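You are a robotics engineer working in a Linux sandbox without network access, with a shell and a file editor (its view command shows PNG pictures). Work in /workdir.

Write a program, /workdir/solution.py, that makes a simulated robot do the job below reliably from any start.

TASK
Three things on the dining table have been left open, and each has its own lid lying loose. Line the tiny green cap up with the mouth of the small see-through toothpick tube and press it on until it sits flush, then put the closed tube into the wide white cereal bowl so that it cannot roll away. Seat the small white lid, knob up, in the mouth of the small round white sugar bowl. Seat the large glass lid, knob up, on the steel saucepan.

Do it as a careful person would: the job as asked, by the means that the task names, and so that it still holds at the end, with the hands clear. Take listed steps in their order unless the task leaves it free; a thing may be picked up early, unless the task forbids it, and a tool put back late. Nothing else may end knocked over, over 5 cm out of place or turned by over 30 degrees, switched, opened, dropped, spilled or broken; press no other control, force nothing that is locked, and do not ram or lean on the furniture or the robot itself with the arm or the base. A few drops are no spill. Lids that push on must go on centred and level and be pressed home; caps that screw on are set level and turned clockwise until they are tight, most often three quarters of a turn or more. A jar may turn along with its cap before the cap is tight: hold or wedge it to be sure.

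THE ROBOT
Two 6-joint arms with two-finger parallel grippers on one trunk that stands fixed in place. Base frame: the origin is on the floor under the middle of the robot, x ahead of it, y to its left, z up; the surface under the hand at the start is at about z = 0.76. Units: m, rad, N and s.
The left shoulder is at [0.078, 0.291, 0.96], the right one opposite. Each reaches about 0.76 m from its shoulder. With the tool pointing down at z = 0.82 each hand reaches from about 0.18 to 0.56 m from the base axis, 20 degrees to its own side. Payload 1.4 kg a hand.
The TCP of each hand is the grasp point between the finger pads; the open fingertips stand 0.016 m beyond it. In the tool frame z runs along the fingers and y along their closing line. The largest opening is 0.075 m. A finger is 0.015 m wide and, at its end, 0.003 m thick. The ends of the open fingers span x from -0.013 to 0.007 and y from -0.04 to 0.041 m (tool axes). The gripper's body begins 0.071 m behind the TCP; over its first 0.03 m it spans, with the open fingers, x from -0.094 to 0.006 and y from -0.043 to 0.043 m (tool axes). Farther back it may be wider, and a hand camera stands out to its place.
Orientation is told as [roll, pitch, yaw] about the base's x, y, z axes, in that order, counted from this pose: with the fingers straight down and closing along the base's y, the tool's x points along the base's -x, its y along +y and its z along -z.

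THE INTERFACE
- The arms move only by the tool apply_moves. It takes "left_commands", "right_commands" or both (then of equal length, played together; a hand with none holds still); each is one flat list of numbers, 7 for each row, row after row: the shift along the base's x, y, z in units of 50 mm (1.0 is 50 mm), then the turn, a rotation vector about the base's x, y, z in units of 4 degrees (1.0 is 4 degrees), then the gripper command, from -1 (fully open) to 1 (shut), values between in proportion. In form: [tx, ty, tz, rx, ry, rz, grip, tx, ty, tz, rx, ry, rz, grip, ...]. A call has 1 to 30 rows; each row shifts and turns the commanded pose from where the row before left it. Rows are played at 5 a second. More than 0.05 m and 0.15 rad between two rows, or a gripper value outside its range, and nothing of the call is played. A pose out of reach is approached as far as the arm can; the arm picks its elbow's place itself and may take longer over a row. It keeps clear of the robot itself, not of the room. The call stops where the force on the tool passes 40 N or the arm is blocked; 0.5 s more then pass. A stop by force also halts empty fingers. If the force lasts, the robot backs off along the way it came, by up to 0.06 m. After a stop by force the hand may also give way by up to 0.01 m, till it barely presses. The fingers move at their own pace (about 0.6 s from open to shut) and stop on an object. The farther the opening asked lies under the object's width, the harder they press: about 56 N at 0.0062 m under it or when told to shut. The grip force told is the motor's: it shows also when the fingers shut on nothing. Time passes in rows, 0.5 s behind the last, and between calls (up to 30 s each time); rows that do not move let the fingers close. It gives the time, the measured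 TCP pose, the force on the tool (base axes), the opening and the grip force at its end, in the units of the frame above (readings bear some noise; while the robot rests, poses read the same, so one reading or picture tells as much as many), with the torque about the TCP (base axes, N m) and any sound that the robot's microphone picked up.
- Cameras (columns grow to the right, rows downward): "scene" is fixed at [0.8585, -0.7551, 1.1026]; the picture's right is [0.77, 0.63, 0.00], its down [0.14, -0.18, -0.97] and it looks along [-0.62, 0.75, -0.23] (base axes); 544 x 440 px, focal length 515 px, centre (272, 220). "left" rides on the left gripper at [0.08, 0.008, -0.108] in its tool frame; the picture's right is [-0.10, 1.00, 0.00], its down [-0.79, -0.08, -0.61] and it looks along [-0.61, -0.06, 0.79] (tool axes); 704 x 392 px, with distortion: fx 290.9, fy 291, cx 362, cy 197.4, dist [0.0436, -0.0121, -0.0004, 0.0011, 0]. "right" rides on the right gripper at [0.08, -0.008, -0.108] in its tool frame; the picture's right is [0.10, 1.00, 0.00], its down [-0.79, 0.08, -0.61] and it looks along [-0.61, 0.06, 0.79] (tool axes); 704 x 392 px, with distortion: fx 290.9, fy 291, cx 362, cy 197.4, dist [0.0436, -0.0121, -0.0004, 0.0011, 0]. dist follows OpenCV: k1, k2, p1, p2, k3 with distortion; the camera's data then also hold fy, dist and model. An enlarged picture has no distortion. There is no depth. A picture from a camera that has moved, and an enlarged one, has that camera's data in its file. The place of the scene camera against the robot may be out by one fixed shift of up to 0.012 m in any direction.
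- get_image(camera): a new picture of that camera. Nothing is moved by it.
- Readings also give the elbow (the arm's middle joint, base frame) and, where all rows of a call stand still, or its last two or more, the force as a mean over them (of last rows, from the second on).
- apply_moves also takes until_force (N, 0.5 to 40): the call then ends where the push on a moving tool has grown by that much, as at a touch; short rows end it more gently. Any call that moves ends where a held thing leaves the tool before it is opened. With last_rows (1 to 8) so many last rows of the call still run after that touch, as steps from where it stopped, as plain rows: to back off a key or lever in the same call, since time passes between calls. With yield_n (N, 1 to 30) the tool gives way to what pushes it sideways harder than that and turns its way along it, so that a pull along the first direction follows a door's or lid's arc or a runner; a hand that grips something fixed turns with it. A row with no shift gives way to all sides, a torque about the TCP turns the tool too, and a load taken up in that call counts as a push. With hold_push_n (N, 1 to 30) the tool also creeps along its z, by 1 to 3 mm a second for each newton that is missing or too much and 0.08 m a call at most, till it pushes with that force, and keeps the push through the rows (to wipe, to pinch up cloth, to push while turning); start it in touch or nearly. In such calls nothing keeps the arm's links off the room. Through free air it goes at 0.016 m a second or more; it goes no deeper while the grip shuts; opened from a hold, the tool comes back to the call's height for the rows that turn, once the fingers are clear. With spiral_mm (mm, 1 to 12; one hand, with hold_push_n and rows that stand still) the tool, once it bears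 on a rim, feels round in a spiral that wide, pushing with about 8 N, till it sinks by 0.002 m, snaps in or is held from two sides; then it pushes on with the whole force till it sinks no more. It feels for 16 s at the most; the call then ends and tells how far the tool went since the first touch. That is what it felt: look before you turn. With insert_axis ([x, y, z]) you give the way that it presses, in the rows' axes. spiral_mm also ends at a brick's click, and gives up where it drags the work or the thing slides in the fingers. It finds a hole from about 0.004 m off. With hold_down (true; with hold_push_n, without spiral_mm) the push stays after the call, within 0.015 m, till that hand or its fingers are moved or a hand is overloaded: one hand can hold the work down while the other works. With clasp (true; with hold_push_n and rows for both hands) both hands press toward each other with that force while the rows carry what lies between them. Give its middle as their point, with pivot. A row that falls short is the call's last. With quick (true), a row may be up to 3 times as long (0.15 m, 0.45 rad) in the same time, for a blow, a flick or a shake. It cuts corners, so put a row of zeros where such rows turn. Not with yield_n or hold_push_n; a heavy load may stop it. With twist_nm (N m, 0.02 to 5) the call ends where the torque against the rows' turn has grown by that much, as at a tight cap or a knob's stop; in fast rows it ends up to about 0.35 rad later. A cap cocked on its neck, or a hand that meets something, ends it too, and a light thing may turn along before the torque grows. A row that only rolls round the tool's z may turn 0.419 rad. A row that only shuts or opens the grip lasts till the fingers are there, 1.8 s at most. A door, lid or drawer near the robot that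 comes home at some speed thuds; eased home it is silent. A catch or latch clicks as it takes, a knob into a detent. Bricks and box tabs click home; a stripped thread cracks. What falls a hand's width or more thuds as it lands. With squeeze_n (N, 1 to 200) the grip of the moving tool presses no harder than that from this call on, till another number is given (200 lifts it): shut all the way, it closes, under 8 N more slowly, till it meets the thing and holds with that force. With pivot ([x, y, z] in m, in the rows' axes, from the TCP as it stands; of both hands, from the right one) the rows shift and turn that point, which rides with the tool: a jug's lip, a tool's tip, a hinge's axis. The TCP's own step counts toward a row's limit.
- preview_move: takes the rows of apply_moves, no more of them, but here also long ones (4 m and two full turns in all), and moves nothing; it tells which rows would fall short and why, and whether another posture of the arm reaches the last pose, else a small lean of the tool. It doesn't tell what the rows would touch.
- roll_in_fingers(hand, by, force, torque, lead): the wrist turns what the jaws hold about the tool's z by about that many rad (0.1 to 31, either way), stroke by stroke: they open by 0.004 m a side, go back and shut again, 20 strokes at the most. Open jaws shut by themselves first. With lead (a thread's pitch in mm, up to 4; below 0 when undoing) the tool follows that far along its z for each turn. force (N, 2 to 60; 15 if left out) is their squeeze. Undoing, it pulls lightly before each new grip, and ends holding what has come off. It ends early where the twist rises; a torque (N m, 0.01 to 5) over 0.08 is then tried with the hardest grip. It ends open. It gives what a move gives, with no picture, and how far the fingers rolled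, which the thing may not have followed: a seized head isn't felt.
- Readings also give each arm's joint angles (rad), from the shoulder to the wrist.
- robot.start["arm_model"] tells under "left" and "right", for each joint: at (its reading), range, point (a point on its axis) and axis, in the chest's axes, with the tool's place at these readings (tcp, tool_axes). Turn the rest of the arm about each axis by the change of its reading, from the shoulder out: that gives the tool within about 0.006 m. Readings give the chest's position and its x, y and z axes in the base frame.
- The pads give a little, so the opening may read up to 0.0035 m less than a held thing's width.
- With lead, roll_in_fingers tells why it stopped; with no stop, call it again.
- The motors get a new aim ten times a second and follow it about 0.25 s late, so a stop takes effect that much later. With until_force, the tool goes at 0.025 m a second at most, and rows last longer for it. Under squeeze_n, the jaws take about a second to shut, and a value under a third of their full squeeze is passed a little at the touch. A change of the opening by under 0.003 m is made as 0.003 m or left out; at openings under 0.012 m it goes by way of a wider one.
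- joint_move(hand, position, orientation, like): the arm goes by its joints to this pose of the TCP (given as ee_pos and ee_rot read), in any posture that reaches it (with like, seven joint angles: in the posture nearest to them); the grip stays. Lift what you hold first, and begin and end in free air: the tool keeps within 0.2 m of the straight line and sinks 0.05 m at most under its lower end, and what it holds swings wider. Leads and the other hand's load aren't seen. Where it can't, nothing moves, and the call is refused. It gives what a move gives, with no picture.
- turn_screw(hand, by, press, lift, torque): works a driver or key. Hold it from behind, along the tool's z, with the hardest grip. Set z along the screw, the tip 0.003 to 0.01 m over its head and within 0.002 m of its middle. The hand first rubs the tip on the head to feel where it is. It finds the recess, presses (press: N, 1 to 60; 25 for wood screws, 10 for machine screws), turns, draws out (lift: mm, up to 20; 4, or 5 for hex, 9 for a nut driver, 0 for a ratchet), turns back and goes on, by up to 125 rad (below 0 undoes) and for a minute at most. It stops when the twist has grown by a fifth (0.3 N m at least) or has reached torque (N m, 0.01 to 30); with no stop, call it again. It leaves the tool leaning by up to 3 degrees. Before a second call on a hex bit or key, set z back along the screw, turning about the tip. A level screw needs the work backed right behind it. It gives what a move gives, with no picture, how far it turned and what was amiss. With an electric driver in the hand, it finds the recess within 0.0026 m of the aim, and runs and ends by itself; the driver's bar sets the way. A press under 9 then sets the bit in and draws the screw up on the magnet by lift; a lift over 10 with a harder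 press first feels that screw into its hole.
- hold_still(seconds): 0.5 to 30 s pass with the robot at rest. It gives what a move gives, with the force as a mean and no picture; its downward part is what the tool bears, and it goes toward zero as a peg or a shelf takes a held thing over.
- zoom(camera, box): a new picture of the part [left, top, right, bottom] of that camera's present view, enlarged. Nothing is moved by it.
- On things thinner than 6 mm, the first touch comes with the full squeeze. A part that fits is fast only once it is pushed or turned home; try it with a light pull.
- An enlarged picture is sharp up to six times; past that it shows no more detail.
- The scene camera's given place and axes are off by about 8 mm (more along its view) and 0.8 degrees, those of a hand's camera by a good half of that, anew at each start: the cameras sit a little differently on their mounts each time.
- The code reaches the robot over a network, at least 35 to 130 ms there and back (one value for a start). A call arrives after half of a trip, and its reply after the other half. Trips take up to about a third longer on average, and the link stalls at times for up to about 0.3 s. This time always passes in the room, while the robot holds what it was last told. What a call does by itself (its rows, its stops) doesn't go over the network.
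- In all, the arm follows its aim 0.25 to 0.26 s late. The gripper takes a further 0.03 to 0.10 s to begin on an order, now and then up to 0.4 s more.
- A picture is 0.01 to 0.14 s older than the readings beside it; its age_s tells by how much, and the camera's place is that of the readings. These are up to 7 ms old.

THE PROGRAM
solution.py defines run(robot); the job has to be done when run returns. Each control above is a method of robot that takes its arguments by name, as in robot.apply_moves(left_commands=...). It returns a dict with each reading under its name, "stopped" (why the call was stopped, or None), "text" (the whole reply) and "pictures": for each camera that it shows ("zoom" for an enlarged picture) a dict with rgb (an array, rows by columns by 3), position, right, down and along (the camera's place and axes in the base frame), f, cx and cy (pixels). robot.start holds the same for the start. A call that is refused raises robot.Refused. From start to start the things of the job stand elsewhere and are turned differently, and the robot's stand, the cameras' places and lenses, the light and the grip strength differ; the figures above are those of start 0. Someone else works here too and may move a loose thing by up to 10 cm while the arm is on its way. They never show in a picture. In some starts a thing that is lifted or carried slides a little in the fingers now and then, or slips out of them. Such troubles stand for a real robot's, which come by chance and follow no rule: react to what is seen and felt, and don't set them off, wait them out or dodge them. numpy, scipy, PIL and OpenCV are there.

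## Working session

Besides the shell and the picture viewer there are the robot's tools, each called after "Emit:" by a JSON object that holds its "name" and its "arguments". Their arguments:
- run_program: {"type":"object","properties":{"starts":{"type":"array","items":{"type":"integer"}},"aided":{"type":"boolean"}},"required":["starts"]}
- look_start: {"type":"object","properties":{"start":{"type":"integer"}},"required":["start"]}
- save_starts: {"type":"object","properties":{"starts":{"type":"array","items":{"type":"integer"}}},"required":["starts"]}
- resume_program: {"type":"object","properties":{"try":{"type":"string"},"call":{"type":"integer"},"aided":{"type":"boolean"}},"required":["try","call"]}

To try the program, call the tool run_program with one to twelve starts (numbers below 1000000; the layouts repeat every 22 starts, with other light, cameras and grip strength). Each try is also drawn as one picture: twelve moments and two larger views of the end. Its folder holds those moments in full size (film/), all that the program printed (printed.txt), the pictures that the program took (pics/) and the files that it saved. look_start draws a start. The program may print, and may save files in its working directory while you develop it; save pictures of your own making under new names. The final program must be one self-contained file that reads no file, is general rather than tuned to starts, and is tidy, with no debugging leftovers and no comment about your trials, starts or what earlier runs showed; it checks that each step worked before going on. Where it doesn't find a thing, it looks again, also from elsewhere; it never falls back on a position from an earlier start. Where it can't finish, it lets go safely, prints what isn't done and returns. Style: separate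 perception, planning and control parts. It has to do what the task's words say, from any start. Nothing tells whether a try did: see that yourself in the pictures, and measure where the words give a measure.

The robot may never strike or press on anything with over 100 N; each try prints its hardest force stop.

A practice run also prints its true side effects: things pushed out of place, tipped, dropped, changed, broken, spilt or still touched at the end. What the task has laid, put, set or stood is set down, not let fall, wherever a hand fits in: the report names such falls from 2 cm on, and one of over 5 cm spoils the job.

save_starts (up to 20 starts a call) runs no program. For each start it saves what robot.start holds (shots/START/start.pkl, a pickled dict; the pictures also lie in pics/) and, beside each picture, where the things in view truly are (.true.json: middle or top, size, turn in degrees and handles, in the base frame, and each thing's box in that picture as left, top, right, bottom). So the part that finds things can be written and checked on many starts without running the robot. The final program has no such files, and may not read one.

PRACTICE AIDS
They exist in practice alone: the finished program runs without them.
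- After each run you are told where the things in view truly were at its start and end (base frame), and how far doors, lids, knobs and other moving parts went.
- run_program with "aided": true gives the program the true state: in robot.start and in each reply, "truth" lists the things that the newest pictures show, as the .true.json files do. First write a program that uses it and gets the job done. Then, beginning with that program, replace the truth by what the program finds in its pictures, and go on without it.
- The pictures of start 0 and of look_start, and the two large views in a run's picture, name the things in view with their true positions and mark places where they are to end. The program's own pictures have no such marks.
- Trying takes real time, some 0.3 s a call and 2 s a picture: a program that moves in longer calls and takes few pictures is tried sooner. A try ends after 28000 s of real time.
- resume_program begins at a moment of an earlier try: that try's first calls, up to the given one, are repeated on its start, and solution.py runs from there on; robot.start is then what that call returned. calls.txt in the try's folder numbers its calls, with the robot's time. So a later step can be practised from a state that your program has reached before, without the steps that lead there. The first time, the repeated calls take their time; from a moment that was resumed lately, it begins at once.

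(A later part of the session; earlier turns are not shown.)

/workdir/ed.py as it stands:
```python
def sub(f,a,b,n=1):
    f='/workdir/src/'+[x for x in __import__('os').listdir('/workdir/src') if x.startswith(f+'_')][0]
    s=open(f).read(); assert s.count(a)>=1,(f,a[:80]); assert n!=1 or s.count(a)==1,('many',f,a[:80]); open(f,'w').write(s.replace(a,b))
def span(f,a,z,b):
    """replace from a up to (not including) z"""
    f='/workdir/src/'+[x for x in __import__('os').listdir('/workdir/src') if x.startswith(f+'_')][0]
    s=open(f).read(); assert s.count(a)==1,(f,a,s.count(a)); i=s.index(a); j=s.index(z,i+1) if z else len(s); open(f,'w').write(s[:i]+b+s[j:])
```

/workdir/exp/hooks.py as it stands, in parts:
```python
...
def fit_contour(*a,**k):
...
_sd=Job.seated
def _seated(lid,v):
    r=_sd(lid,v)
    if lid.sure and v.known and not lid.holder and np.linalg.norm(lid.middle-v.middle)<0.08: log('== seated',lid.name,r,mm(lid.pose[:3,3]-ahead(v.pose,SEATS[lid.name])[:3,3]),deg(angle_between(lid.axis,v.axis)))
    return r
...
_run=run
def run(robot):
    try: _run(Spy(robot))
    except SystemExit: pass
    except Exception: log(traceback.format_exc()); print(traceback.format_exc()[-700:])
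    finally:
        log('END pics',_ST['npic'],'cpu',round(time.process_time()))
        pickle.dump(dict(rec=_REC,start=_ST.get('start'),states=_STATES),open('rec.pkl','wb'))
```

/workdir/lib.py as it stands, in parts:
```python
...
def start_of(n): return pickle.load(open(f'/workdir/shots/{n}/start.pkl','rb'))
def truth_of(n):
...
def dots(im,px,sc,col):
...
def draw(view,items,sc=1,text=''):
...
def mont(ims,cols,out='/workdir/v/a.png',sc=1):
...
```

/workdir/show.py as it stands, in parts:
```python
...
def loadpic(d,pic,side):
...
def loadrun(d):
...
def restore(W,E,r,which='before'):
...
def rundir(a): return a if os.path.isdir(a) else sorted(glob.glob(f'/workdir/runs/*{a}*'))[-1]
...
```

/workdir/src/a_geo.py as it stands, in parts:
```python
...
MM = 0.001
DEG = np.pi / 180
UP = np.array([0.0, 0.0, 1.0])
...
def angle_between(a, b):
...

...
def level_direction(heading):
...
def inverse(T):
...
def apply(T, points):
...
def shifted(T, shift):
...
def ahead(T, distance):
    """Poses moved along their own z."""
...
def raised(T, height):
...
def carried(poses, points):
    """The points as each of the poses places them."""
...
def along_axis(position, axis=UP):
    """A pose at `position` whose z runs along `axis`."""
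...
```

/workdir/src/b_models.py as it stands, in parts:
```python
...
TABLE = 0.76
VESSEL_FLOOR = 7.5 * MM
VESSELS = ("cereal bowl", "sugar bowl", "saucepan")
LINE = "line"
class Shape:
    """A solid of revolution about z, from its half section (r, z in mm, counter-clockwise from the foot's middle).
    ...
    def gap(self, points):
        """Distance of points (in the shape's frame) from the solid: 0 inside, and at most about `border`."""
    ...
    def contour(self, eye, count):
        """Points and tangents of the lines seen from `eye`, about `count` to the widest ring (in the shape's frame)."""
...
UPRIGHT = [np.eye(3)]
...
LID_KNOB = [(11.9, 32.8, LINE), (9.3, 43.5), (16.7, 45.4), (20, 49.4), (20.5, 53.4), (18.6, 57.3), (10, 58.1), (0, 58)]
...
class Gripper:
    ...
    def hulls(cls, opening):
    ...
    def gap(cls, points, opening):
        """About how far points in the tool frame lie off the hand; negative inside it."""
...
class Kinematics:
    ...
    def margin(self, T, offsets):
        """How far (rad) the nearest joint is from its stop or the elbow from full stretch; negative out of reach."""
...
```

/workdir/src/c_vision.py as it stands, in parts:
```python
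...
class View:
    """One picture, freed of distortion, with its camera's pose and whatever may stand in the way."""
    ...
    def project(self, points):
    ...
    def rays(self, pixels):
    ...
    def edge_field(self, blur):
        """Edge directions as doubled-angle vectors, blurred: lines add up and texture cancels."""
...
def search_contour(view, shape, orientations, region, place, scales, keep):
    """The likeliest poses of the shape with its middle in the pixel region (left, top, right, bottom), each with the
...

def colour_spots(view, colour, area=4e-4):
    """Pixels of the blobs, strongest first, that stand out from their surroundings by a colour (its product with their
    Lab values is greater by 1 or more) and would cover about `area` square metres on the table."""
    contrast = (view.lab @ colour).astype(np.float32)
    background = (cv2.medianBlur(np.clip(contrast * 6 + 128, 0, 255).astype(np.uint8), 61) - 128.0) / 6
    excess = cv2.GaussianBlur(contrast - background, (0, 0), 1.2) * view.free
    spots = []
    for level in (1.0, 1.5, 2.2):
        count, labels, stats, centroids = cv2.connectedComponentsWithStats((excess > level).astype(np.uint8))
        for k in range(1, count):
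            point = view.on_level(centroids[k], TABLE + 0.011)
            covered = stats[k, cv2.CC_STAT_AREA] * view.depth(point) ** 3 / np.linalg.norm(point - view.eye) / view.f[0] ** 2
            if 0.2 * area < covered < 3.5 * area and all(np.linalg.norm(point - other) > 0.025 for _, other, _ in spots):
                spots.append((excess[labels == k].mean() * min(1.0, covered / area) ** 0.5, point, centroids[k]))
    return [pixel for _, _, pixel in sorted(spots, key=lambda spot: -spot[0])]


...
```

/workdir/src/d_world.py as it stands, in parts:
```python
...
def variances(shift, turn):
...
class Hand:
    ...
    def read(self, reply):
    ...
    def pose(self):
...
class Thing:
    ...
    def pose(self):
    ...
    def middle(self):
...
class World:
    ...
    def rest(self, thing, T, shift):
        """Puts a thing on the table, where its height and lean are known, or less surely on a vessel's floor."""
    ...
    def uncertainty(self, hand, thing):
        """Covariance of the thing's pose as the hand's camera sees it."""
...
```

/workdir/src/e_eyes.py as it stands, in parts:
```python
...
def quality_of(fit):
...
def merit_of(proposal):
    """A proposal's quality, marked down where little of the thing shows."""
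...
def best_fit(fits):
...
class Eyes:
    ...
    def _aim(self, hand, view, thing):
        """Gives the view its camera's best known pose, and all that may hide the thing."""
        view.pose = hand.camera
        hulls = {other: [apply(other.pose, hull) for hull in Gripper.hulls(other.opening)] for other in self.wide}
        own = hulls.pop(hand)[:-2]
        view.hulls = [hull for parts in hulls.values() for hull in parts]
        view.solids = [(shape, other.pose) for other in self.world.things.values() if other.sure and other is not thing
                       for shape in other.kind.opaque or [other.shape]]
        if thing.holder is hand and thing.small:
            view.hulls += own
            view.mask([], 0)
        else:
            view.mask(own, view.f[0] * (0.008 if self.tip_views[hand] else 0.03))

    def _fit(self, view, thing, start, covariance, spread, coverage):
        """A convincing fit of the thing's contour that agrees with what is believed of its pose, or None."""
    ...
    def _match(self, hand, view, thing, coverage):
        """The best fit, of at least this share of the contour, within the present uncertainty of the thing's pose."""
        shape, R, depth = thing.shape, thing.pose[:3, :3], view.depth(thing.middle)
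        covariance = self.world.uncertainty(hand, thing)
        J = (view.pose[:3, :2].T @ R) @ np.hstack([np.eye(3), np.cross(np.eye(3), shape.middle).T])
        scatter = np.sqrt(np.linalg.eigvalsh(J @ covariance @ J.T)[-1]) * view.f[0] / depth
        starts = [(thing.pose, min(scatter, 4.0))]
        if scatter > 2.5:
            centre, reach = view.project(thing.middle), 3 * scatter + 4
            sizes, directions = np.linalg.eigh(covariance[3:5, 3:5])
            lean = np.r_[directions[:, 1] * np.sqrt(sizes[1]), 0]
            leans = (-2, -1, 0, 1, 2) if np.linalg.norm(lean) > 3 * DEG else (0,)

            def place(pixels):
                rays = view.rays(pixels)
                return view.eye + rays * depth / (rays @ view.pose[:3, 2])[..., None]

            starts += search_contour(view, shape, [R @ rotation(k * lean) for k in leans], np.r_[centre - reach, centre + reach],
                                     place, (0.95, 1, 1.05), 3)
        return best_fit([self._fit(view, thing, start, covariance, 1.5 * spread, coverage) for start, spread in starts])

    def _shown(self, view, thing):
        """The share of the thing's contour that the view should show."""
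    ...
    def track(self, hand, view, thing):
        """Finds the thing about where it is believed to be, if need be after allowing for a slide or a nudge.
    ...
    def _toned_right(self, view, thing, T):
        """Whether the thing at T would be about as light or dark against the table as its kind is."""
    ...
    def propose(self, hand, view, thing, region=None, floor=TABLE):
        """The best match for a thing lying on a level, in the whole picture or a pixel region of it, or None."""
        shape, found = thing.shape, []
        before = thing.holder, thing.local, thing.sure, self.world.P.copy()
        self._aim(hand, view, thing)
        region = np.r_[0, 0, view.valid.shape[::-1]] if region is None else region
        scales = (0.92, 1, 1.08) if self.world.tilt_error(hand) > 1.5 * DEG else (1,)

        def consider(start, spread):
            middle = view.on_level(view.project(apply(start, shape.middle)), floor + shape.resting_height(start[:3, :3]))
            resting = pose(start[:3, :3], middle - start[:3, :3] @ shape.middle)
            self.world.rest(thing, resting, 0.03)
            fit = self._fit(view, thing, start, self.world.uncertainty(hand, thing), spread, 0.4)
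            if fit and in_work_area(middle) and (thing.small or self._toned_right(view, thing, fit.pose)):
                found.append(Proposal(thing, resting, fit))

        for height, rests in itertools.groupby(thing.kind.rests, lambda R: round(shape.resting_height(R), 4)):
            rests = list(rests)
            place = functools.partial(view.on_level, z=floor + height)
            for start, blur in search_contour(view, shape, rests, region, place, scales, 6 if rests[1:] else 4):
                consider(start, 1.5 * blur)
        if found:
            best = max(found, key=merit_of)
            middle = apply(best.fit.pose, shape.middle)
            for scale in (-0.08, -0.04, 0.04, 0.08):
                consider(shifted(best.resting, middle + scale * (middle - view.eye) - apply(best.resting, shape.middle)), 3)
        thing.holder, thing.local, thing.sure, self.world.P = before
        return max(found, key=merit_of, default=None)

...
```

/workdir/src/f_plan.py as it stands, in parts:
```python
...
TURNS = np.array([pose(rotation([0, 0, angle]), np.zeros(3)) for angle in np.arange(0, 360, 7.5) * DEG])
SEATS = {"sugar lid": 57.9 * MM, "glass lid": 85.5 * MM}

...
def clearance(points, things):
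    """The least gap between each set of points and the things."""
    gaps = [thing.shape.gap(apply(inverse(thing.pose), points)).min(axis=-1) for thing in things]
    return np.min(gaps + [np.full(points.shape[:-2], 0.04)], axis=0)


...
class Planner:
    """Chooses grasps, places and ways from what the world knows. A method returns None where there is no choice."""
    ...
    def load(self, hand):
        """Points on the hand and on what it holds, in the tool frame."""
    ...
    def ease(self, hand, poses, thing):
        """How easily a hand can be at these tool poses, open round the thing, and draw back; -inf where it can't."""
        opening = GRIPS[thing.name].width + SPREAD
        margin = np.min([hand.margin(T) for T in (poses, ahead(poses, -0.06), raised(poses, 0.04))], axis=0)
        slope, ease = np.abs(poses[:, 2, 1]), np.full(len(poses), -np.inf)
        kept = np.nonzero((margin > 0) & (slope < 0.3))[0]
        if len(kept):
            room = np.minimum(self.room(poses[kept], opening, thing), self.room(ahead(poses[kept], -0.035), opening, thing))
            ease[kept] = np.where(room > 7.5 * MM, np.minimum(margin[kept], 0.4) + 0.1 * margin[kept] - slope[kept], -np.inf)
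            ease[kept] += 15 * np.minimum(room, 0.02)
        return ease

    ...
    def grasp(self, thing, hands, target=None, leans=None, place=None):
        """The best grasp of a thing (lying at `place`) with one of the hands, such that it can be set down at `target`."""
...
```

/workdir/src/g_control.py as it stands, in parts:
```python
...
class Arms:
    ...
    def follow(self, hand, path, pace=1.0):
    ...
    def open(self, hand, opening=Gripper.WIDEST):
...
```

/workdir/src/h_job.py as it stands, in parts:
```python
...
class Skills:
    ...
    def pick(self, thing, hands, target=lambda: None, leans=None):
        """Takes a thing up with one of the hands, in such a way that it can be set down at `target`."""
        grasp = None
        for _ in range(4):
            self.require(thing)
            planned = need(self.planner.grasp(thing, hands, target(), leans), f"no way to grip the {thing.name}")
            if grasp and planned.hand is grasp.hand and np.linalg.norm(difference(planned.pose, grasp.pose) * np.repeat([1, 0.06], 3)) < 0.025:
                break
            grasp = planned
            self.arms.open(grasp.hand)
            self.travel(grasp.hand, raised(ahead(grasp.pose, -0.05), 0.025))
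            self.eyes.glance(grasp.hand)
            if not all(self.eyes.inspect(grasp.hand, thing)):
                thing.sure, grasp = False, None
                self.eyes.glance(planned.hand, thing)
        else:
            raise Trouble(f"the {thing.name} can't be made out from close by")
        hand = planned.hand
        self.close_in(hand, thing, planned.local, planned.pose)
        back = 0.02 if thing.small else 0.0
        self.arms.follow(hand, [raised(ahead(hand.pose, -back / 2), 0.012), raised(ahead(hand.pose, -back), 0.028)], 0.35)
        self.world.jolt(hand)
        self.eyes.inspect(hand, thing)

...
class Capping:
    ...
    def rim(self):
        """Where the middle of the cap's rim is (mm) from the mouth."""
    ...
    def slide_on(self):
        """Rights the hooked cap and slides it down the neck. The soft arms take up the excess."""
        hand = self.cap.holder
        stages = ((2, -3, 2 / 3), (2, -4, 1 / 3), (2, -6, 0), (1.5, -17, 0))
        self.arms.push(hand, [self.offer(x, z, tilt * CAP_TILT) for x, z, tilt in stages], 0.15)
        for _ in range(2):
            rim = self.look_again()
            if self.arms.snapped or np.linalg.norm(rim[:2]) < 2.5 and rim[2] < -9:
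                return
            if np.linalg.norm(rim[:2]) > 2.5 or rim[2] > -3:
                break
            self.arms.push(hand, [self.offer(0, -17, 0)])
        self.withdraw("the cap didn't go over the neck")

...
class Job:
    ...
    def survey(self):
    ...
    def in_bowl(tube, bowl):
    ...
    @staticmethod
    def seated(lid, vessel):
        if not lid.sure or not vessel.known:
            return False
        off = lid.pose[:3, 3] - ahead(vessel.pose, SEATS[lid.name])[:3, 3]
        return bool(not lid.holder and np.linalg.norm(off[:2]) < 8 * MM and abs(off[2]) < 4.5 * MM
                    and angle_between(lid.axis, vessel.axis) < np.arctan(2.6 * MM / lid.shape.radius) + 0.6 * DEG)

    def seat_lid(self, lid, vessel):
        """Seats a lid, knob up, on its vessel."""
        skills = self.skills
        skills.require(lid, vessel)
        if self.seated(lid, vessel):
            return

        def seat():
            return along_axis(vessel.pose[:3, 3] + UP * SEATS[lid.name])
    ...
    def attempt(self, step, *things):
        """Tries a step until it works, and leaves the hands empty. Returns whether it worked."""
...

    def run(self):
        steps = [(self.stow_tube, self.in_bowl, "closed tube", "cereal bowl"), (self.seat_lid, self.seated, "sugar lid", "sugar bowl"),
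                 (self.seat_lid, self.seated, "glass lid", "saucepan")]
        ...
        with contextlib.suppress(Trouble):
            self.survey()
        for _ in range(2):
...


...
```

```bash
cd /workdir && cat > t24.py <<'EOF'
import sys; sys.argv=['x']
exec(open('/workdir/show.py').read())
from multiprocessing import Pool
cases=[]
for run in ('018_start7','018_start9','018_start11','018_start4','016_start5'):
    d=rundir(run); rec,W,E=loadrun(d); n=0
    for i,r in enumerate(rec):
        if r['thing']=='glass lid' and r['kind']=='track' and r['ok'] and r['fit'][1]>0.6:
            p=loadpic(d,r['pic'],r['side'])
            if p['f']<400: continue
            v=View(p); restore(W,E,r,'after'); th=W.things['glass lid']; E._aim(W.hands[r['side']],v,th); v.solids=[]
            T=v.pose@r['fit'][0]
            if E._shown(v,th)>0.85 and n<4: cases.append((v,T)); n+=1
p=json.load(open('runs/017_start5/pics/200_zoom.json')); p['rgb']=cv2.imread('runs/017_start5/pics/200_zoom.png')[:,:,::-1]; sv=View(p)
print(len(cases))
def shape(dz,lip=None):
    ring=[(79.3,0),(79.5,8.7+dz),(89.7,8.7+dz),(90,10.3+dz),(89.5,12+dz,LINE),(81.8,14.7+dz,LINE)]
    return Shape([(0,0)]+ring+[(61,23.1+dz*.7),(35.4,30+dz*.3)]+LID_KNOB)
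def job(dz):
    s=shape(dz); out=[]
    for v,T in cases:
        T0=ahead(T,-dz*MM*.7); f=fit_contour(v,s,T0,T0,variances(5*MM,3*DEG),3); out.append((f.quality,np.degrees(angle_between(f.pose[:3,2],UP))))
    best=None
    for T0,_ in search_contour(sv,s,UPRIGHT,np.r_[100,80,450,360],lambda px:sv.eye+sv.rays(px)*0.935,(0.98,1,1.02),3):
        f=fit_contour(sv,s,T0,T0,variances(20*MM,1.5*DEG),6)
        if f and(best is None or f.quality>best.quality): best=f
    return dz,np.mean(out,axis=0).round(3),(round(best.quality,2),np.degrees(angle_between(best.pose[:3,2],UP)).round(1)) if best else None
with Pool(4) as P:
    for r in P.map(job,[-7,-6,-5,-4,-3,-2,-1,0,1,2]): print(r)
v,T=cases[0]; s=shape(0); f=fit_contour(v,s,T,T,variances(5*MM,3*DEG),3)
im=draw(v,[],1,''); P_,_=v.contour(s,f.pose); dots(im,v.project(P_),1,(0,0,255))
d=rundir('014_start0'); rec,W,E=loadrun(d); r=rec[113]; v2=View(loadpic(d,r['pic'],r['side'])); im2=draw(v2,[],1,'')[0:220,420:704]
cv2.imwrite('v/a.png',np.hstack([im,cv2.resize(im2,(506,392),interpolation=cv2.INTER_CUBIC)]))
EOF
python3 t24.py
```

```text
10
(-7, array([0.547, 1.077]), (np.float64(0.42), np.float64(0.3)))
(-6, array([0.569, 1.039]), (np.float64(0.41), np.float64(0.2)))
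(-5, array([0.663, 0.553]), (np.float64(0.54), np.float64(1.5)))
(-4, array([0.697, 0.407]), (np.float64(0.54), np.float64(1.4)))
(-3, array([0.713, 0.395]), (np.float64(0.43), np.float64(0.6)))
(-2, array([0.725, 0.392]), (np.float64(0.49), np.float64(0.2)))
(-1, array([0.767, 0.393]), (np.float64(0.49), np.float64(0.4)))
(0, array([0.753, 0.426]), (np.float64(0.48), np.float64(0.4)))
(1, array([0.721, 0.437]), (np.float64(0.42), np.float64(0.4)))
(2, array([0.706, 0.427]), (np.float64(0.49), np.float64(1.5)))Traceback (most recent call last):
  File "/workdir/t24.py", line 33, in <module>
    cv2.imwrite('v/a.png',np.hstack([im,cv2.resize(im2,(506,392),interpolation=cv2.INTER_CUBIC)]))
                          ~~~~~~~~~^^^^^^^^^^^^^^^^^^^^^^^^^^^^^^^^^^^^^^^^^^^^^^^^^^^^^^^^^^^^^^
    return _nx.concatenate(arrs, 1, dtype=dtype, casting=casting)
           ~~~~~~~~~~~~~~~^^^^^^^^^^^^^^^^^^^^^^^^^^^^^^^^^^^^^^^
ValueError: all the input array dimensions except for the concatenation axis must match exactly, but along dimension 0, the array at index 0 has size 390 and the array at index 1 has size 392
```

```bash
cd /workdir && for s in 7 14; do ./lg 018_start$s "rim|TROUBLE|meeting" 130 | head -14 | cut -d' ' -f1,4- | tr '\n' ' '; echo; done; for s in 4 11 12; do echo == $s; ./lg 018_start$s "." 150 | grep -B5 "TROUBLE.*sugar lid isn" ; done
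```

```text
[39 meeting tube cap -> [T[480 37 813]z[0 0.77 -0.64],T[469 135 847]z[0.63 -0.52 -0.58]]  [50 rim -> [-5.612 -1.219 13.663]  [54 rim -> [-4.049 -0.23 8.626]  [57 rim -> [0.988 -0.152 -2.107]  [61 rim -> [-0.212 -2.714 -15.62 ]  [62 TROUBLE in slide_on the cap didn't go over the neck [62 meeting tube cap -> [T[480 38 813]z[0 0.77 -0.64],T[468 135 847]z[0.65 -0.49 -0.58]]  [73 rim -> [-5.377 -0.979 13.63 ]  [77 rim -> [-5.659 -4.602 9.178]  [80 rim -> [-3.939 -0.438 7.38 ]  [83 rim -> [-0.042 -0.365 -1.263]  [87 rim -> [0.203 -1.795 -15.76 ]  [133 TROUBLE in seat_lid the sugar lid slipped out of the fingers [212 TROUBLE in seat_lid the glass lid doesn't sit right 
[42 meeting tube cap -> [T[387 -2 812]z[0.02 0.79 -0.61],T[409 91 849]z[0.33 -0.59 -0.74]]  [52 rim -> [-4.648 -0.044 12.998]  [55 rim -> [-3.884 -0.693 8.698]  [58 rim -> [0.397 -0.15 -1.524]  [62 rim -> [-0.411 -2.476 -14.186]  [63 TROUBLE in slide_on the cap didn't go over the neck [63 meeting tube cap -> [T[387 -2 812]z[0.02 0.8 -0.61],T[408 91 850]z[0.32 -0.59 -0.74]]  [74 rim -> [-3.954 -1.202 12.089]  [78 rim -> [-4.606 -1.923 7.909]  [82 rim -> [-4.29 0.235 6.32 ]  [85 rim -> [-0.05 -0.362 -2.213]  [89 rim -> [0.06 -1.984 -14.194]  
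== 4
[97 191.6] >> close_in right sugar lid T[17 0 34]z[-0.57 0 -0.82] T[485 -134 798]z[0.55 -0.15 -0.82]
[98 195.1] mv r3 [448 -134 856] F[-1 -1 1] o40.9 
[99 196.7] mv r5 [460 -139 820] F[-2 0 2] o40.9 off [-1.5 -1 0.4] 0.2
[100 196.7] #105 track r sugar lid MISS f896 q[0.15 0.15] c0.65 
[101 196.7] #106 track r sugar lid MISS f890 q[0.16 0.16] c1.00 
[101 196.7] !! TROUBLE in close_in the sugar lid isn't where it was
== 11
[90 167.3] >> close_in right sugar lid T[17 0 34]z[-0.57 0 -0.82] T[484 -133 798]z[0.55 -0.15 -0.82]
[91 171.2] mv r3 [463 -118 867] F[-1 -1 1] o40.9 
[92 172.8] mv r5 [472 -125 826] F[-1 1 2] o40.9 off [0.7 -2.2 0.1] 0.3
[93 172.8] #85 track r sugar lid MISS f891 q[0.39 0.18] c0.84 
[94 172.8] #86 track r sugar lid MISS f889 q[0.39 0.19] c0.84 
[94 172.8] !! TROUBLE in close_in the sugar lid isn't where it was
== 12
[91 161.1] >> close_in right sugar lid T[20 0 32]z[-0.67 0 -0.74] T[451 -337 797]z[0.33 -0.58 -0.75]
[92 164.4] mv r3 [433 -307 859] F[0 0 1] o40.6 
[93 166.0] mv r5 [444 -317 820] F[-4 -1 1] o40.6 off [-0.2 1 -1.2] 0.2
[94 166.0] #81 track r sugar lid MISS f874 q[0.17 0.17] c0.60 
[95 166.0] #82 track r sugar lid MISS f870 q[0.17 0.16] c0.60 
[95 166.0] !! TROUBLE in close_in the sugar lid isn't where it was
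```

```bash
cd /workdir && for s in 4 11 12; do ./lg 018_start$s "accept.*sugar lid" 130 | cut -d' ' -f1,5- | tr '\n' ' '; echo; done; ./lg 018_start4 "glass lid|mv" 150 | grep -B16 "can't be made" | cut -c1-140
```

```text
[0 l sugar lid OK f291 q[0.8] c0.78 at [471 -164 778] err [-11.8 -23.2 0.1] [104 r sugar lid OK f291 q[0.83] c1.00 at [566 -145 778] err [8 6.4 0 ] 
[0 l sugar lid OK f291 q[0.77] c1.00 at [496 -137 778] err [1.7 -3.3 0 ] [97 r sugar lid OK f291 q[0.79] c0.95 at [539 -163 778] err [-2.6 -0.9 0 ] 
[0 l sugar lid OK f291 q[0.79] c1.00 at [462 -346 778] err [5.5 -4.3 0 ] [99 r sugar lid OK f291 q[0.83] c1.00 at [387 -338 778] err [-4.3 -0.4 0 ] 
[160 300.0] >> locate glass lid
[160 300.0] >> look_at glass lid 0.2600 glass lid
[161 308.4] mv l15 [386 244 908] F[-4 0 -1] o74.5 off [1.8 -0.7 -0.6] 0.6
[162 308.4] #186 track l glass lid MISS f291 q[0.49 0.34] c0.97 
[162 308.4] #187 propose l glass lid OK f291 q[0.49] c0.97 at [413 296 789] 1.3s
[163 314.3] mv l15 [378 199 1038] F[-1 1 -3] o74.5 off [0 1.2 -0.8] 0.8
[164 314.3] #190 track l glass lid MISS f291 q[0.53 0.39] c0.28 
[164 314.3] #193 propose l glass lid MISS f291 q[0.77 0.39] c0.22 
[165 318.4] mv r9 [374 -204 1041] F[2 1 2] o75.0 off [0.1 0.7 3 ] 0.5
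[166 318.4] #196 track r glass lid OK f291 q[0.57 0.57] c0.69 in [0.2 -0.1 -0.1] 0.0 at [415 289 789] err [-2.1 -18.3 0 ]
[167 323.3] mv l16 [390 255 874] F[0 0 2] o74.5 off [1.6 -1.6 -0.8] 0.3
[168 323.3] #200 track l glass lid MISS f291 q[0.46 0.32] c0.58 
[168 323.3] #201 propose l glass lid MISS f291 q[0.47 0.39] c0.57 
[169 323.3] #202 track l glass lid MISS f618 q[0.4 0.32] c0.62 
[170 323.3] #204 track l glass lid MISS f291 q[0.47 0.31] c0.58 
[170 323.3] #205 propose l glass lid MISS f291 q[0.47 0.36] c0.57 
[170 323.3] !! TROUBLE in pick the glass lid can't be made out from close by
```

```bash
cd /workdir && ./lg 018_start7 "." 140 129 141 | grep -v "cereal\|saucepan\|glass" | head -24; echo; ./lg 018_start8 "." 140 | grep -B6 -A12 "slipped" | grep -v "cereal\|sugar" | head -18
```

```text
[129 234.5] mv r3 [416 -120 805] F[-2 -1 1] o18.5 {'squeeze_n': 30} 
[130 236.3] mv r6 [417 -120 834] F[1 0 -4] o18.5 off [2 0.1 1.1] 0.3
[131 236.3] #110 track r sugar lid OK f812 q[0.55 0.55] c0.93 in [0.4 -2.7 -0.6] 0.8 at [421 -126 806] ax [0 0.01 1 ] err [-1.3 -6.2 0.3]
[131 236.3] >> locate sugar bowl
[132 239.1] mv r30 [420 -118 920] F[0 0 -1] o0.0 stopped in row 4 (right hand): the held thing left the tool; the commanded pose is now the 
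[133 240.7] hold_still {'seconds': 1.0} 
[133 240.7] !! TROUBLE in seat_lid the sugar lid slipped out of the fingers
[133 240.7] >> seat_lid sugar lid sugar bowl
[133 240.7] >> locate sugar lid sugar bowl
[133 240.7] >> look_at sugar lid 0.2600 sugar lid sugar bowl
[133 240.7] == viewpoint right [0.424 -0.124 0.771] -> T[407 -144 896]z[0 0 -1] 
[134 242.7] mv r3 [420 -118 920] F[0 0 -1] o74.9 
[135 246.3] mv r14 [406 -130 901] F[-7 -5 -1] o74.9 off [-1 0.1 1.3] 0.3
[136 246.3] #111 track r sugar bowl OK f291 q[0.73 0.73] c0.64 in [1.3 -0.6 -1.1] 0.2 at [645 -195 793] err [-6 -10 0.9]
[136 246.3] #114 propose r sugar lid OK f291 q[0.81] c1.00 at [429 -123 778]
[136 246.3] #115 _accept r sugar lid OK f291 q[0.81] c1.00 at [428 -124 778] err [-2.5 -7.5 0 ]
[136 246.3] >> locate sugar lid
[136 246.3] >> pick sugar lid [left,right] 
[136 246.3] >> locate sugar lid
[137 253.3] mv r17 [414 -151 865] F[0 1 2] o74.9 off [-2.9 0.1 0.2] 0.5
[138 253.3] #119 track r sugar bowl OK f291 q[0.77 0.77] c0.33 in [-0.7 1.7 -2.8] 0.4 at [645 -195 793] err [-6.3 -10.2 1 ]
[138 253.3] #120 track r sugar lid OK f291 q[0.55 0.55] c1.00 in [-0.7 0.7 0.4] 0.2 at [428 -124 778] err [-2.7 -7.7 0.1]
[139 253.3] #122 track r sugar lid OK f943 q[0.66 0.65] c1.00 in [-0.1 -0.2 0.4] 0.1 at [428 -124 778] err [-2.6 -7.6 0 ]
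[139 253.3] >> locate sugar lid

[143 252.4] mv l2 [419 239 811] F[-4 1 2] o61.9 off [-1.1 -0.2 -2.5] 0.3
[144 253.6] mv l3 [421 239 814] F[0 -1 -2] o61.9 off [0.3 -0.3 0.3] 0.2
[145 253.6] #134 track l glass lid OK f435 q[0.7 0.7] c0.69 in [0.1 -0.2 0.1] 0.1 at [416 238 789] err [-4.8 -4.3 -0.3]
[146 255.2] mv l3 [421 239 814] F[0 0 -1] o40.3 {'squeeze_n': 55} 
[147 257.0] mv l6 [430 236 852] F[1 -1 -1] o0.0 stopped in row 5 (left hand): the held thing left the tool; the commanded pose is now the me
[148 258.6] hold_still {'seconds': 1.0} 
[148 258.6] !! TROUBLE in pick the glass lid slipped out of the fingers
[148 258.6] >> seat_lid glass lid saucepan
[148 258.6] >> locate glass lid saucepan
[148 258.6] >> look_at glass lid 0.2600 glass lid saucepan
[148 258.6] == viewpoint left [0.426 0.235 0.771] -> T[413 210 894]z[0 0 -1] 
[149 260.6] mv l3 [430 236 852] F[0 0 0] o74.9 
[150 264.6] mv l17 [420 213 895] F[-2 0 1] o74.9 off [-0.4 0.1 1.1] 0.2
[151 264.6] #135 track l saucepan OK f291 q[0.69 0.68] c0.53 in [2.5 -1.1 0.6] 0.2 at [624 122 806] err [-6 -8.5 -2.9]
[151 264.6] #137 propose l glass lid OK f291 q[0.8] c0.84 at [414 236 789]
[151 264.6] #140 _accept l glass lid OK f291 q[0.8] c0.84 at [416 237 789] err [-5 -4.2 0 ]
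```

```bash
cd /workdir && python3 show.py 018_start4 186 202 s=0.85
```

```text
(no output)
```

View /workdir/v/a.png

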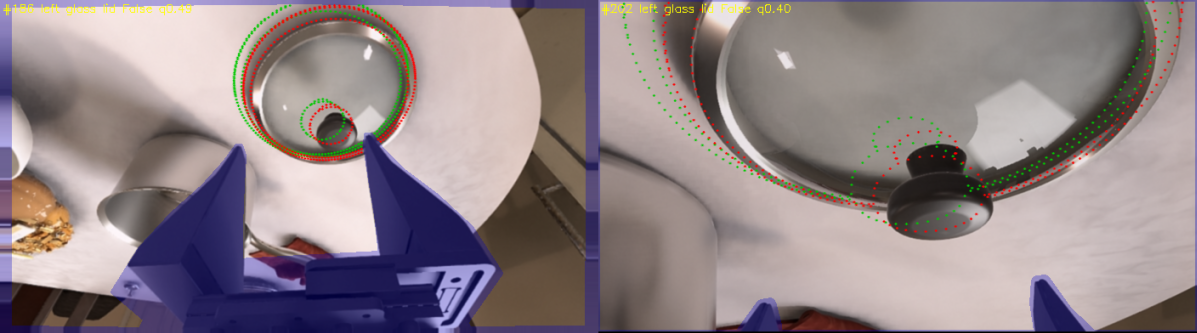

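```bash
cd /workdir && cat > t25.py <<'EOF'
import sys; a=sys.argv[1:]; sys.argv=['x']
exec(open('/workdir/show.py').read())
d=rundir(a[0]); rec,W,E=loadrun(d)
for i,r in enumerate(rec):
    for s in ('left','right'):
        b,c=(r[k]['hands'][s] for k in('before','after')); dq=np.degrees(c['offsets']-b['offsets'])
        if np.abs(dq).max()>float(a[1]) and r['ok']: print(i,r['side'][0],r['thing'],r['kind'],f"q{r['fit'][1]:.2f}",s[0],np.degrees(c['offsets']).round(1),(c['play'][:3]*1000).round(1))
for s in ('left','right'): print(s,np.degrees(rec[-1]['after']['hands'][s]['offsets']).round(1))
EOF
python3 t25.py 018_start4 0.45; ./lg 018_start4 "#.* l " 130 0 30 | grep -v propose | head -14
```

```text
8 r sugar lid track q0.80 l [-0.8 -0.5  0.1  0.5  0.3  3.2] [ 0.1  0.4 -0. ]
8 r sugar lid track q0.80 r [-0.7 -0.6 -0.8 -1.4  0.2  0.6] [-0.3 -0.5  0.1]
13 l cereal bowl track q0.89 l [-0.5 -0.5  0.6  0.5 -0.2  4.8] [-0.2 -0.2 -0.3]
14 l sugar bowl track q0.74 l [-0.6 -0.6  0.6  0.6  0.   4.1] [-0.2 -0.2 -0.4]
24 r cereal bowl track q0.84 r [-0.3  0.2 -0.6 -1.8 -0.4  0.7] [-0.5  0.3 -0.2]
25 r saucepan track q0.71 r [-0.4  0.4 -0.6 -2.  -0.4  0.2] [-0.7  0.3 -0.5]
left [-0.8  0.3 -0.4  0.4  0.1  4.2]
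right [ 0.5 -0.2 -0.  -1.9  0.2  1.6]
[0 0.0] #5 _accept l sugar lid OK f291 q[0.8] c0.78 at [471 -164 778] err [-11.8 -23.2 0.1]
[0 0.0] #6 _accept l sugar bowl OK f291 q[0.8] c0.56 at [584 -295 792] err [-28.5 -29.6 0.5]
[4 16.6] #13 track l cereal bowl OK f291 q[0.89 0.89] c0.91 in [9.9 0.4 -1.9] 1.2 at [629 -6 794] err [-0.9 4.3 0.1]
[4 16.6] #14 track l sugar bowl OK f291 q[0.74 0.74] c1.00 in [-3.1 3.4 -0.1] 0.4 at [614 -259 793] err [0.6 5.9 0.6]
[4 16.6] #15 track l sugar lid OK f291 q[0.8] c1.00 in [-1.3 -0.1 -0.5] 0.1 at [486 -138 778] err [2.8 3.2 0 ]
[4 16.6] #18 _accept l saucepan OK f291 q[0.76] c0.93 at [628 235 805] err [-2.4 5.1 -3.9]
[5 16.6] #20 _accept l cap OK f1742 q[0.93] c1.00 at [498 94 769] ax [0 0 1] err [-2.5 3.9 -0.2]
[7 16.6] #23 _accept l tube OK f1755 q[0.76] c1.00 at [523 3 771] ax [1 0.01 0 ] err [-2.4 4.2 0.9]
[11 33.0] #29 track l saucepan OK f291 q[0.69] c0.63 in [-0.9 -2 -0.1] 0.2 at [633 235 805] err [2.8 4.8 -3.8]
[11 33.0] #30 track l sugar bowl OK f291 q[0.79] c1.00 in [0.4 -1 -0.3] 0.0 at [620 -259 793] err [7.4 5.6 0.6]
[11 33.0] #31 track l sugar lid OK f291 q[0.79] c1.00 in [-0.3 -0.9 -0.5] 0.0 at [491 -138 778] err [7.6 3.2 0 ]
[15 43.4] #37 track l cereal bowl OK f291 q[0.91] c1.00 in [-2.6 2.9 -1.1] 0.1 at [635 -5 794] err [5.1 4.6 0 ]
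[15 43.4] #38 track l saucepan OK f291 q[0.74] c0.57 in [-0.9 -1.2 0.2] 0.2 at [634 235 805] err [4.1 4.8 -3.8]
[15 43.4] #39 track l sugar bowl OK f291 q[0.66 0.66] c0.34 in [-2.7 -0.3 -1 ] 0.0 at [620 -261 793] err [7 3.8 0.6]
```

```bash
cd /workdir && ./lg 018_start4 "#.*glass|>> pick glass" 135 | grep -v "propose.*MISS" | head -30 | cut -c1-128
```

```text
[9 27.4] #28 propose r glass lid OK f291 q[0.56] c0.72 at [412 284 789] 1.4s
[13 38.3] #36 propose r glass lid OK f291 q[0.55] c0.68 at [623 223 789] 1.1s
[18 52.3] #46 propose r glass lid OK f291 q[0.57] c1.00 at [417 293 789] 1.2s
[18 52.3] #47 _accept r glass lid OK f291 q[0.57] c1.00 at [418 292 789] err [0.7 -15.5 0.1]
[136 247.8] >> pick glass lid [left,right] 
[138 252.8] #135 track l glass lid MISS f291 q[0.34 0.33] c0.54 
[139 252.8] #137 track l glass lid MISS f609 q[0.39 0.33] c0.57 
[140 252.8] #139 track l glass lid MISS f291 q[0.34 0.32] c0.54 
[142 261.6] #142 track l glass lid MISS f291 q[0.5 0.33] c0.97 
[144 267.1] #146 track l glass lid MISS f291 q[0.54 0.44] c0.27 
[146 272.7] #152 track r glass lid OK f291 q[0.57 0.56] c0.67 in [0.3 0.1 -0.1] 0.0 at [417 289 789] err [-0.4 -18.4 0 ]
[148 277.6] #156 track l glass lid MISS f291 q[0.35 0.34] c0.58 
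[149 277.6] #158 track l glass lid MISS f625 q[0.39 0.35] c0.59 
[150 277.6] #160 track l glass lid MISS f291 q[0.4 0.33] c0.59 
[152 285.6] #164 track l glass lid MISS f291 q[0.44 0.35] c0.97 
[154 291.1] #168 track l glass lid MISS f291 q[0.53 0.44] c0.27 
[156 295.2] #174 track r glass lid OK f291 q[0.56 0.55] c0.71 in [0.2 -0.1 -0.1] 0.0 at [416 288 789] err [-1.4 -18.5 0 ]
[158 300.0] #178 track l glass lid MISS f291 q[0.44 0.35] c0.59 
[159 300.0] #180 track l glass lid MISS f623 q[0.4 0.31] c0.59 
[160 300.0] #182 track l glass lid MISS f291 q[0.42 0.32] c0.59 
[162 308.4] #186 track l glass lid MISS f291 q[0.49 0.34] c0.97 
[162 308.4] #187 propose l glass lid OK f291 q[0.49] c0.97 at [413 296 789] 1.3s
[164 314.3] #190 track l glass lid MISS f291 q[0.53 0.39] c0.28 
[166 318.4] #196 track r glass lid OK f291 q[0.57 0.57] c0.69 in [0.2 -0.1 -0.1] 0.0 at [415 289 789] err [-2.1 -18.3 0 ]
[168 323.3] #200 track l glass lid MISS f291 q[0.46 0.32] c0.58 
[169 323.3] #202 track l glass lid MISS f618 q[0.4 0.32] c0.62 
[170 323.3] #204 track l glass lid MISS f291 q[0.47 0.31] c0.58 
[172 331.3] #208 track l glass lid MISS f291 q[0.5 0.34] c0.97 
[172 331.3] #209 propose l glass lid OK f291 q[0.5] c0.97 at [412 296 789] 1.3s
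[174 337.2] #212 track l glass lid MISS f291 q[0.54 0.41] c0.28 
```

```bash
cd /workdir && python3 - <<'EOF'
exec(open('/workdir/ed.py').read())
sub('c','''def colour_spots(''','''def neighbours(view, shape, T):
    """Poses nearer, farther and aside from T: a contour with parallel lines may have caught on the wrong ones."""
    sight = apply(T, shape.middle) - view.eye
    aside = [level_direction(heading * DEG) * share * shape.radius
             for share, first in ((0.1, 0), (0.2, 22.5)) for heading in np.arange(first, 360, 45)]
    return [shifted(T, shift) for shift in [scale * sight for scale in (-0.08, -0.04, 0.04, 0.08)] + aside]


def colour_spots(''')
span('e','''        if found:
            best = max(found, key=merit_of)''','''        thing.holder, thing.local, thing.sure, self.world.P = before''','''        best = None
        while found and merit_of(max(found, key=merit_of)) > merit_of(best) + 0.02:
            best = max(found, key=merit_of)
            for start in neighbours(view, shape, best.fit.pose)[:4 if thing.small or best.fit.quality > 0.75 else None]:
                consider(start, 3)
''')
sub('e','''        return best_fit([self._fit(view, thing, start, covariance, 1.5 * spread, coverage) for start, spread in starts])
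''','''        fit = best_fit([self._fit(view, thing, start, covariance, 1.5 * spread, coverage) for start, spread in starts])
        if scatter > 2.5 and quality_of(fit) < self.GOOD and not thing.small:
            nearby = neighbours(view, shape, fit.pose if fit else thing.pose)[4:]
            fit = best_fit([fit] + [self._fit(view, thing, start, covariance, 4, coverage) for start in nearby])
        return fit
''')
# plate
sub('b','''VESSEL_FLOOR = 7.5 * MM
''','''PLATE = np.array(list(itertools.product((-0.13, 0.16), (-0.45, 0.45), (0.78, 0.858))))  # on which the arms stand
VESSEL_FLOOR = 7.5 * MM
''')
sub('e','''        view.hulls = [hull for parts in hulls.values() for hull in parts]''','''        view.hulls = [PLATE] + [hull for parts in hulls.values() for hull in parts]''')
sub('f','''    """The least gap between each set of points and the things."""
    gaps = [thing.shape.gap(apply(inverse(thing.pose), points)).min(axis=-1) for thing in things]
    return np.min(gaps + [np.full(points.shape[:-2], 0.04)], axis=0)
''','''    """The least gap, up to 0.04 m, between each set of points and the things or the robot's plate."""
    gaps = [thing.shape.gap(apply(inverse(thing.pose), points)) for thing in things]
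    return np.minimum(np.min(gaps + [(points - PLATE.max(axis=0)).max(axis=-1)], axis=(0, -1)), 0.04)
''')
sub('f','''            ease[kept] = np.where(room > 7.5 * MM,''','''            eyes, targets = carried(poses[kept], hand.mount[None, :3, 3]), carried(poses[kept], UP[None] * 0.03)
            sight = clearance(eyes + np.linspace(0, 1, 12)[:, None] * (targets - eyes), [])
            ease[kept] = np.where((room > 7.5 * MM) & (sight > 0.02),''')
sub('f','''np.where((room > 7.5 * MM) & (sight > 0.02), np.minimum(margin[kept], 0.4) + 0.1 * margin[kept] - slope[kept], -np.inf)
            ease[kept] += 15 * np.minimum(room, 0.02)''','''np.minimum(margin[kept], 0.4) + 0.1 * margin[kept] - slope[kept] + 15 * np.minimum(room, 0.02) + 8 * sight
            ease[kept[(room < 7.5 * MM) | (sight < 0.015)]] = -np.inf''')
sub('f','''+ 8 * sight
''','''+ 8 * (sight - 0.04)
''')
sub('h','''        back = 0.02 if thing.small else 0.0
        self.arms.follow(hand, [raised(ahead(hand.pose, -back / 2), 0.012), raised(ahead(hand.pose, -back), 0.028)], 0.35)
''','''        back = 0.02 if thing.small else 0.0
        off_plate = shifted(hand.pose, [max(PLATE[:, 0].max() + 0.02 + thing.shape.radius - thing.middle[0], 0), 0, 0])
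        self.arms.follow(hand, [raised(ahead(off_plate, -back / 2), 0.012), raised(ahead(off_plate, -back), 0.028)], 0.35)
''')
# checks
sub('f','"glass lid": 85.5 * MM','"glass lid": 83 * MM')
sub('h','''            if self.arms.snapped or np.linalg.norm(rim[:2]) < 2.5 and rim[2] < -9:
                return
            if np.linalg.norm(rim[:2]) > 2.5 or rim[2] > -3:''','''            if self.arms.snapped or np.linalg.norm(rim[:2]) < 6 and rim[2] < -9:
                return
            if np.linalg.norm(rim[:2]) > 4 or rim[2] > -3:''')
span('h','    def seated(lid','    def seat_lid','''    def seated(lid, vessel, leeway=1.0):
        if lid.holder or not lid.sure or not vessel.known:
            return False
        off = lid.pose[:3, 3] - ahead(vessel.pose, SEATS[lid.name])[:3, 3]
        return bool(np.linalg.norm(off[:2]) < 7 * MM * leeway and abs(off[2]) < 0.015
                    and angle_between(lid.axis, vessel.axis) < leeway * (2.3 * MM / lid.shape.radius + 0.4 * DEG))

''')
span('h','    def run(self):','def run(robot)','''    def holds(self, thing, vessel):
        """Whether a finished step still looks right from afar."""
        return self.in_bowl(thing, vessel) if thing.small else self.seated(thing, vessel, 2.0)

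    def run(self):
        things, done = self.things, set()
        steps = [(self.stow_tube, things["closed tube"], things["cereal bowl"]),
                 (self.seat_lid, things["sugar lid"], things["sugar bowl"]),
                 (self.seat_lid, things["glass lid"], things["saucepan"])]
        with contextlib.suppress(Trouble):
            self.survey()
        for _ in range(2):
            for step, thing, vessel in steps:
                if thing not in done and self.attempt(step, thing, vessel):
                    done.add(thing)
            clear = self.attempt(self.look_over)
            done = {thing for _, thing, vessel in steps if thing in done and self.holds(thing, vessel)}
            if len(done) == len(steps):
                break
        missing = ["the cap isn't pressed on"] * (not self.arms.snapped) + ["the hands aren't clear"] * (not clear)
        missing += [f"the {thing.name} isn't in its place at the {vessel.name}" for _, thing, vessel in steps if thing not in done]
        print("Not done: " + "; ".join(missing) if missing else "All done.")


''')
s=open('/workdir/exp/hooks.py').read()
s=s.replace("def _seated(lid,v):\n    r=_sd(lid,v)","def _seated(lid,v,*a):\n    r=_sd(lid,v,*a)")
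open('/workdir/exp/hooks.py','w').write(s)
EOF
grep -n "sight" src/f_plan.py | head -5; cat lib.py | head -30 | cut -c1-160; nproc
```

```text
89:            sight = clearance(eyes + np.linspace(0, 1, 12)[:, None] * (targets - eyes), [])
90:            ease[kept] = np.minimum(margin[kept], 0.4) + 0.1 * margin[kept] - slope[kept] + 15 * np.minimum(room, 0.02) + 8 * (sight - 0.04)
91:            ease[kept[(room < 7.5 * MM) | (sight < 0.015)]] = -np.inf
210:        sight = axes @ unit([-0.45, 0, 1])
211:        poses = np.array([pose(R, point - distance * way - R @ hand.mount[:3, 3]) for R, way in zip(axes, sight)])
import pickle,sys,glob,os,time,json
for _f in sorted(glob.glob('/workdir/src/[a-z]_*.py')): exec(compile(open(_f).read(),_f,'exec'))
np.set_printoptions(precision=4,suppress=True,linewidth=200)
TN={'sugar bowl lid':'sugar lid','sugar bowl':'sugar bowl','toothpick tube':'tube','cereal bowl':'cereal bowl','saucepan lid':'glass lid','saucepan':'saucepan'}
def truthd(tr):
    out={}
    for t in tr:
        n='cap' if t['name']=='lid' and t['size'][0]<0.03 else TN.get(t['name'])
        if n: out[n]=t
    return out
def true_pose(n,t):
    c=np.array(t['centre'],float)
    if n=='saucepan': c[1]-=0.083
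    if n=='tube': return along_axis(c*[1,1,0]+[-0.025,0,0.7705],[1,0,0])
    return along_axis([c[0],c[1],0.76])
def start_of(n): return pickle.load(open(f'/workdir/shots/{n}/start.pkl','rb'))
def truth_of(n):
    f=glob.glob(f'/workdir/shots/{n}/pics/*scene.true.json')[0]
    return {k:true_pose(k,t) for k,t in truthd(json.load(open(f))['things']).items()}
def bgr(view): return (cv2.cvtColor(view.lab,cv2.COLOR_Lab2BGR)*255).clip(0,255).astype(np.uint8)
def dots(im,px,sc,col):
    for u in px:
        if abs(u).max()<3000: cv2.circle(im,tuple(np.round(((u+0.5)*sc-0.5)*16).astype(int)),12,col,-1,cv2.LINE_AA,4)
def draw(view,items,sc=1,text=''):
    im=bgr(view); im[view.free==0]=im[view.free==0]*[1,0.6,0.6]+[40,0,0] if 0 else (im[view.free==0]*0.7+[60,0,0]).clip(0,255)
    im=cv2.resize(im,None,fx=sc,fy=sc,interpolation=cv2.INTER_CUBIC)
    for it in items:
        if view.depth(apply(it[1],it[0].middle))<0.02: continue
        P,_=view.contour(it[0],it[1])
        if len(P): dots(im,view.project(P),sc,it[2] if len(it)>2 else (0,0,255))
2
```

```bash
cd /workdir && cat > t26.py <<'EOF'
# t26 run thing idx...: re-run propose/track on recorded looks
import sys; a=sys.argv[1:]; sys.argv=['x']
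exec(open('/workdir/show.py').read())
d=rundir(a[0]); rec,W,E=loadrun(d); th=W.things[a[1]]
for i in a[2:]:
    r=rec[int(i)]; v=View(loadpic(d,r['pic'],r['side'])); h=W.hands[r['side']]; restore(W,E,r); t=time.process_time()
    tr=np.array(r['truth'][th.name]['centre']) if th.name in r['truth'] else 0
    p=E.propose(h,v,th); s=f"{i} f{v.f[0]:.0f} propose "+(f"q{p.fit.quality:.2f} {((apply(p.resting,th.shape.middle)-tr)*1000).round()}" if p else 'None')+f" {time.process_time()-t:.1f}s"
    if th.known:
        t=time.process_time(); ok=E.track(h,v,th); s+=f" track {ok} {((th.middle-tr)*1000).round()} {time.process_time()-t:.1f}s"
    print(s)
EOF
python3 t26.py 018_start4 "glass lid" 28 36 46 135 137 142 186 196 202
cat > t27.py <<'EOF'
exec(open('/workdir/lib.py').read())
for n in range(22):
    st=start_of(n); W=World(st); P=Planner(W); tr=truth_of(n)
    for k,T in tr.items(): W.rest(W.things[k],T,0.002)
    out=[]
    for lid,v in (('sugar lid','sugar bowl'),('glass lid','saucepan')):
        if lid not in tr or v not in tr: out.append('?'); continue
        g=P.grasp(W.things[lid],list(W.hands.values()),along_axis(tr[v][:3,3]+UP*SEATS[lid]))
        out.append(f"{g.hand.side[0]}{np.degrees(np.arctan2(-g.local[0,2],-g.local[2,2])):.0f}:{g.merit:.2f}" if g else 'NONE')
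    print(n,*out,end=' | ')
EOF
python3 t27.py
```

```text
28 f291 propose q0.56 [ -4. -17.   0.] 2.6s
36 f291 propose q0.56 [206. -84.   0.] 2.4s
46 f291 propose q0.57 [ -2. -22.   0.] 2.7s
135 f291 propose None 0.8s track False [ -0. -18.   0.] 3.6s
137 f609 propose q0.79 [1. 6. 0.] 1.1s track False [ -0. -18.   0.] 3.5s
142 f291 propose None 0.9s track True [ 2.  1. -0.] 3.8s
186 f291 propose q0.81 [2. 3. 0.] 3.6s track True [ 1. -1. -0.] 2.1s
196 f291 propose q0.58 [ -4. -18.   0.] 4.2s track True [-1. -9. -0.] 1.6s
202 f618 propose None 0.6s track False [ -2. -18.  -0.] 3.4s
0 r25:0.73 l25:0.73 | 1 r49:0.64 l56:0.50 | 2 r35:0.70 l25:0.72 | 3 r49:0.63 l49:0.64 | 4 r35:0.72 l42:0.68 | 5 r42:0.67 l42:0.66 | 6 r25:0.74 l25:0.72 | 7 r42:0.68 l35:0.69 | 8 r42:0.67 l42:0.66 | 9 r35:0.71 l42:0.68 | 10 r35:0.69 l25:0.72 | 11 r35:0.70 l49:0.64 | 12 r42:0.68 l35:0.70 | 13 r25:0.74 l25:0.72 | 14 r35:0.71 l25:0.72 | 15 r35:0.70 l35:0.69 | 16 r42:0.68 l35:0.69 | 17 r25:0.75 l25:0.71 | 18 r42:0.66 l49:0.64 | 19 r35:0.74 l49:0.63 | 20 r42:0.66 l35:0.69 | 21 r35:0.70 l35:0.69 | 
```

```bash
cd /workdir && cat > t28.py <<'EOF'
import sys; a=sys.argv[1:]; sys.argv=['x']
exec(open('/workdir/show.py').read())
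d=rundir(a[0]); rec,W,E=loadrun(d); th=W.things[a[1]]; ims=[]
for i in a[2:]:
    r=rec[int(i)]; v=View(loadpic(d,r['pic'],r['side'])); h=W.hands[r['side']]; restore(W,E,r); E._aim(h,v,th)
    tr=np.array(r['truth'][th.name]['centre']); shape=th.shape
    place=functools.partial(v.on_level,z=TABLE+shape.height/2); out=[]
    for T,blur in search_contour(v,shape,UPRIGHT,np.r_[0,0,v.valid.shape[::-1]],place,(1,),4): out.append((((apply(T,shape.middle)-tr)*1000).round()[:2],blur))
    print(i,out)
    best=None
    for dx in range(-8,9,4):
        for dy in range(-8,13,4):
            T=along_axis(tr*[1,1,0]+[dx*MM,dy*MM,TABLE]); W.rest(th,T,0.03); f=fit_contour(v,shape,T,T,W.uncertainty(h,th),4)
            if f and(best is None or f.quality>best.quality): best=f
    print('  best',best.quality.round(2),((apply(best.pose,shape.middle)-tr)*1000).round(),E._toned_right(v,th,best.pose))
    f=v.edge_field(4.0); im=np.clip(np.linalg.norm(f,axis=2)*900,0,255).astype(np.uint8); ims+=[draw(v,[(shape,best.pose)]),cv2.cvtColor(im,cv2.COLOR_GRAY2BGR)]
mont(ims,2,sc=0.75)
EOF
python3 t28.py 018_start4 "glass lid" 46 202
```

```text
46 [(array([ -2., -22.]), 2.5), (array([ 279., -273.]), 2.5), (array([209., -83.]), 2.5), (array([ 463., -490.]), 2.5)]
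  best 0.73 [1. 1. 0.] False
202 [(array([-5., -7.]), 6.0), (array([-41., 147.]), 6.0), (array([ 31., -58.]), 6.0), (array([ 35., -25.]), 6.0)]
  best 0.75 [ 2.  4. -1.] True
```

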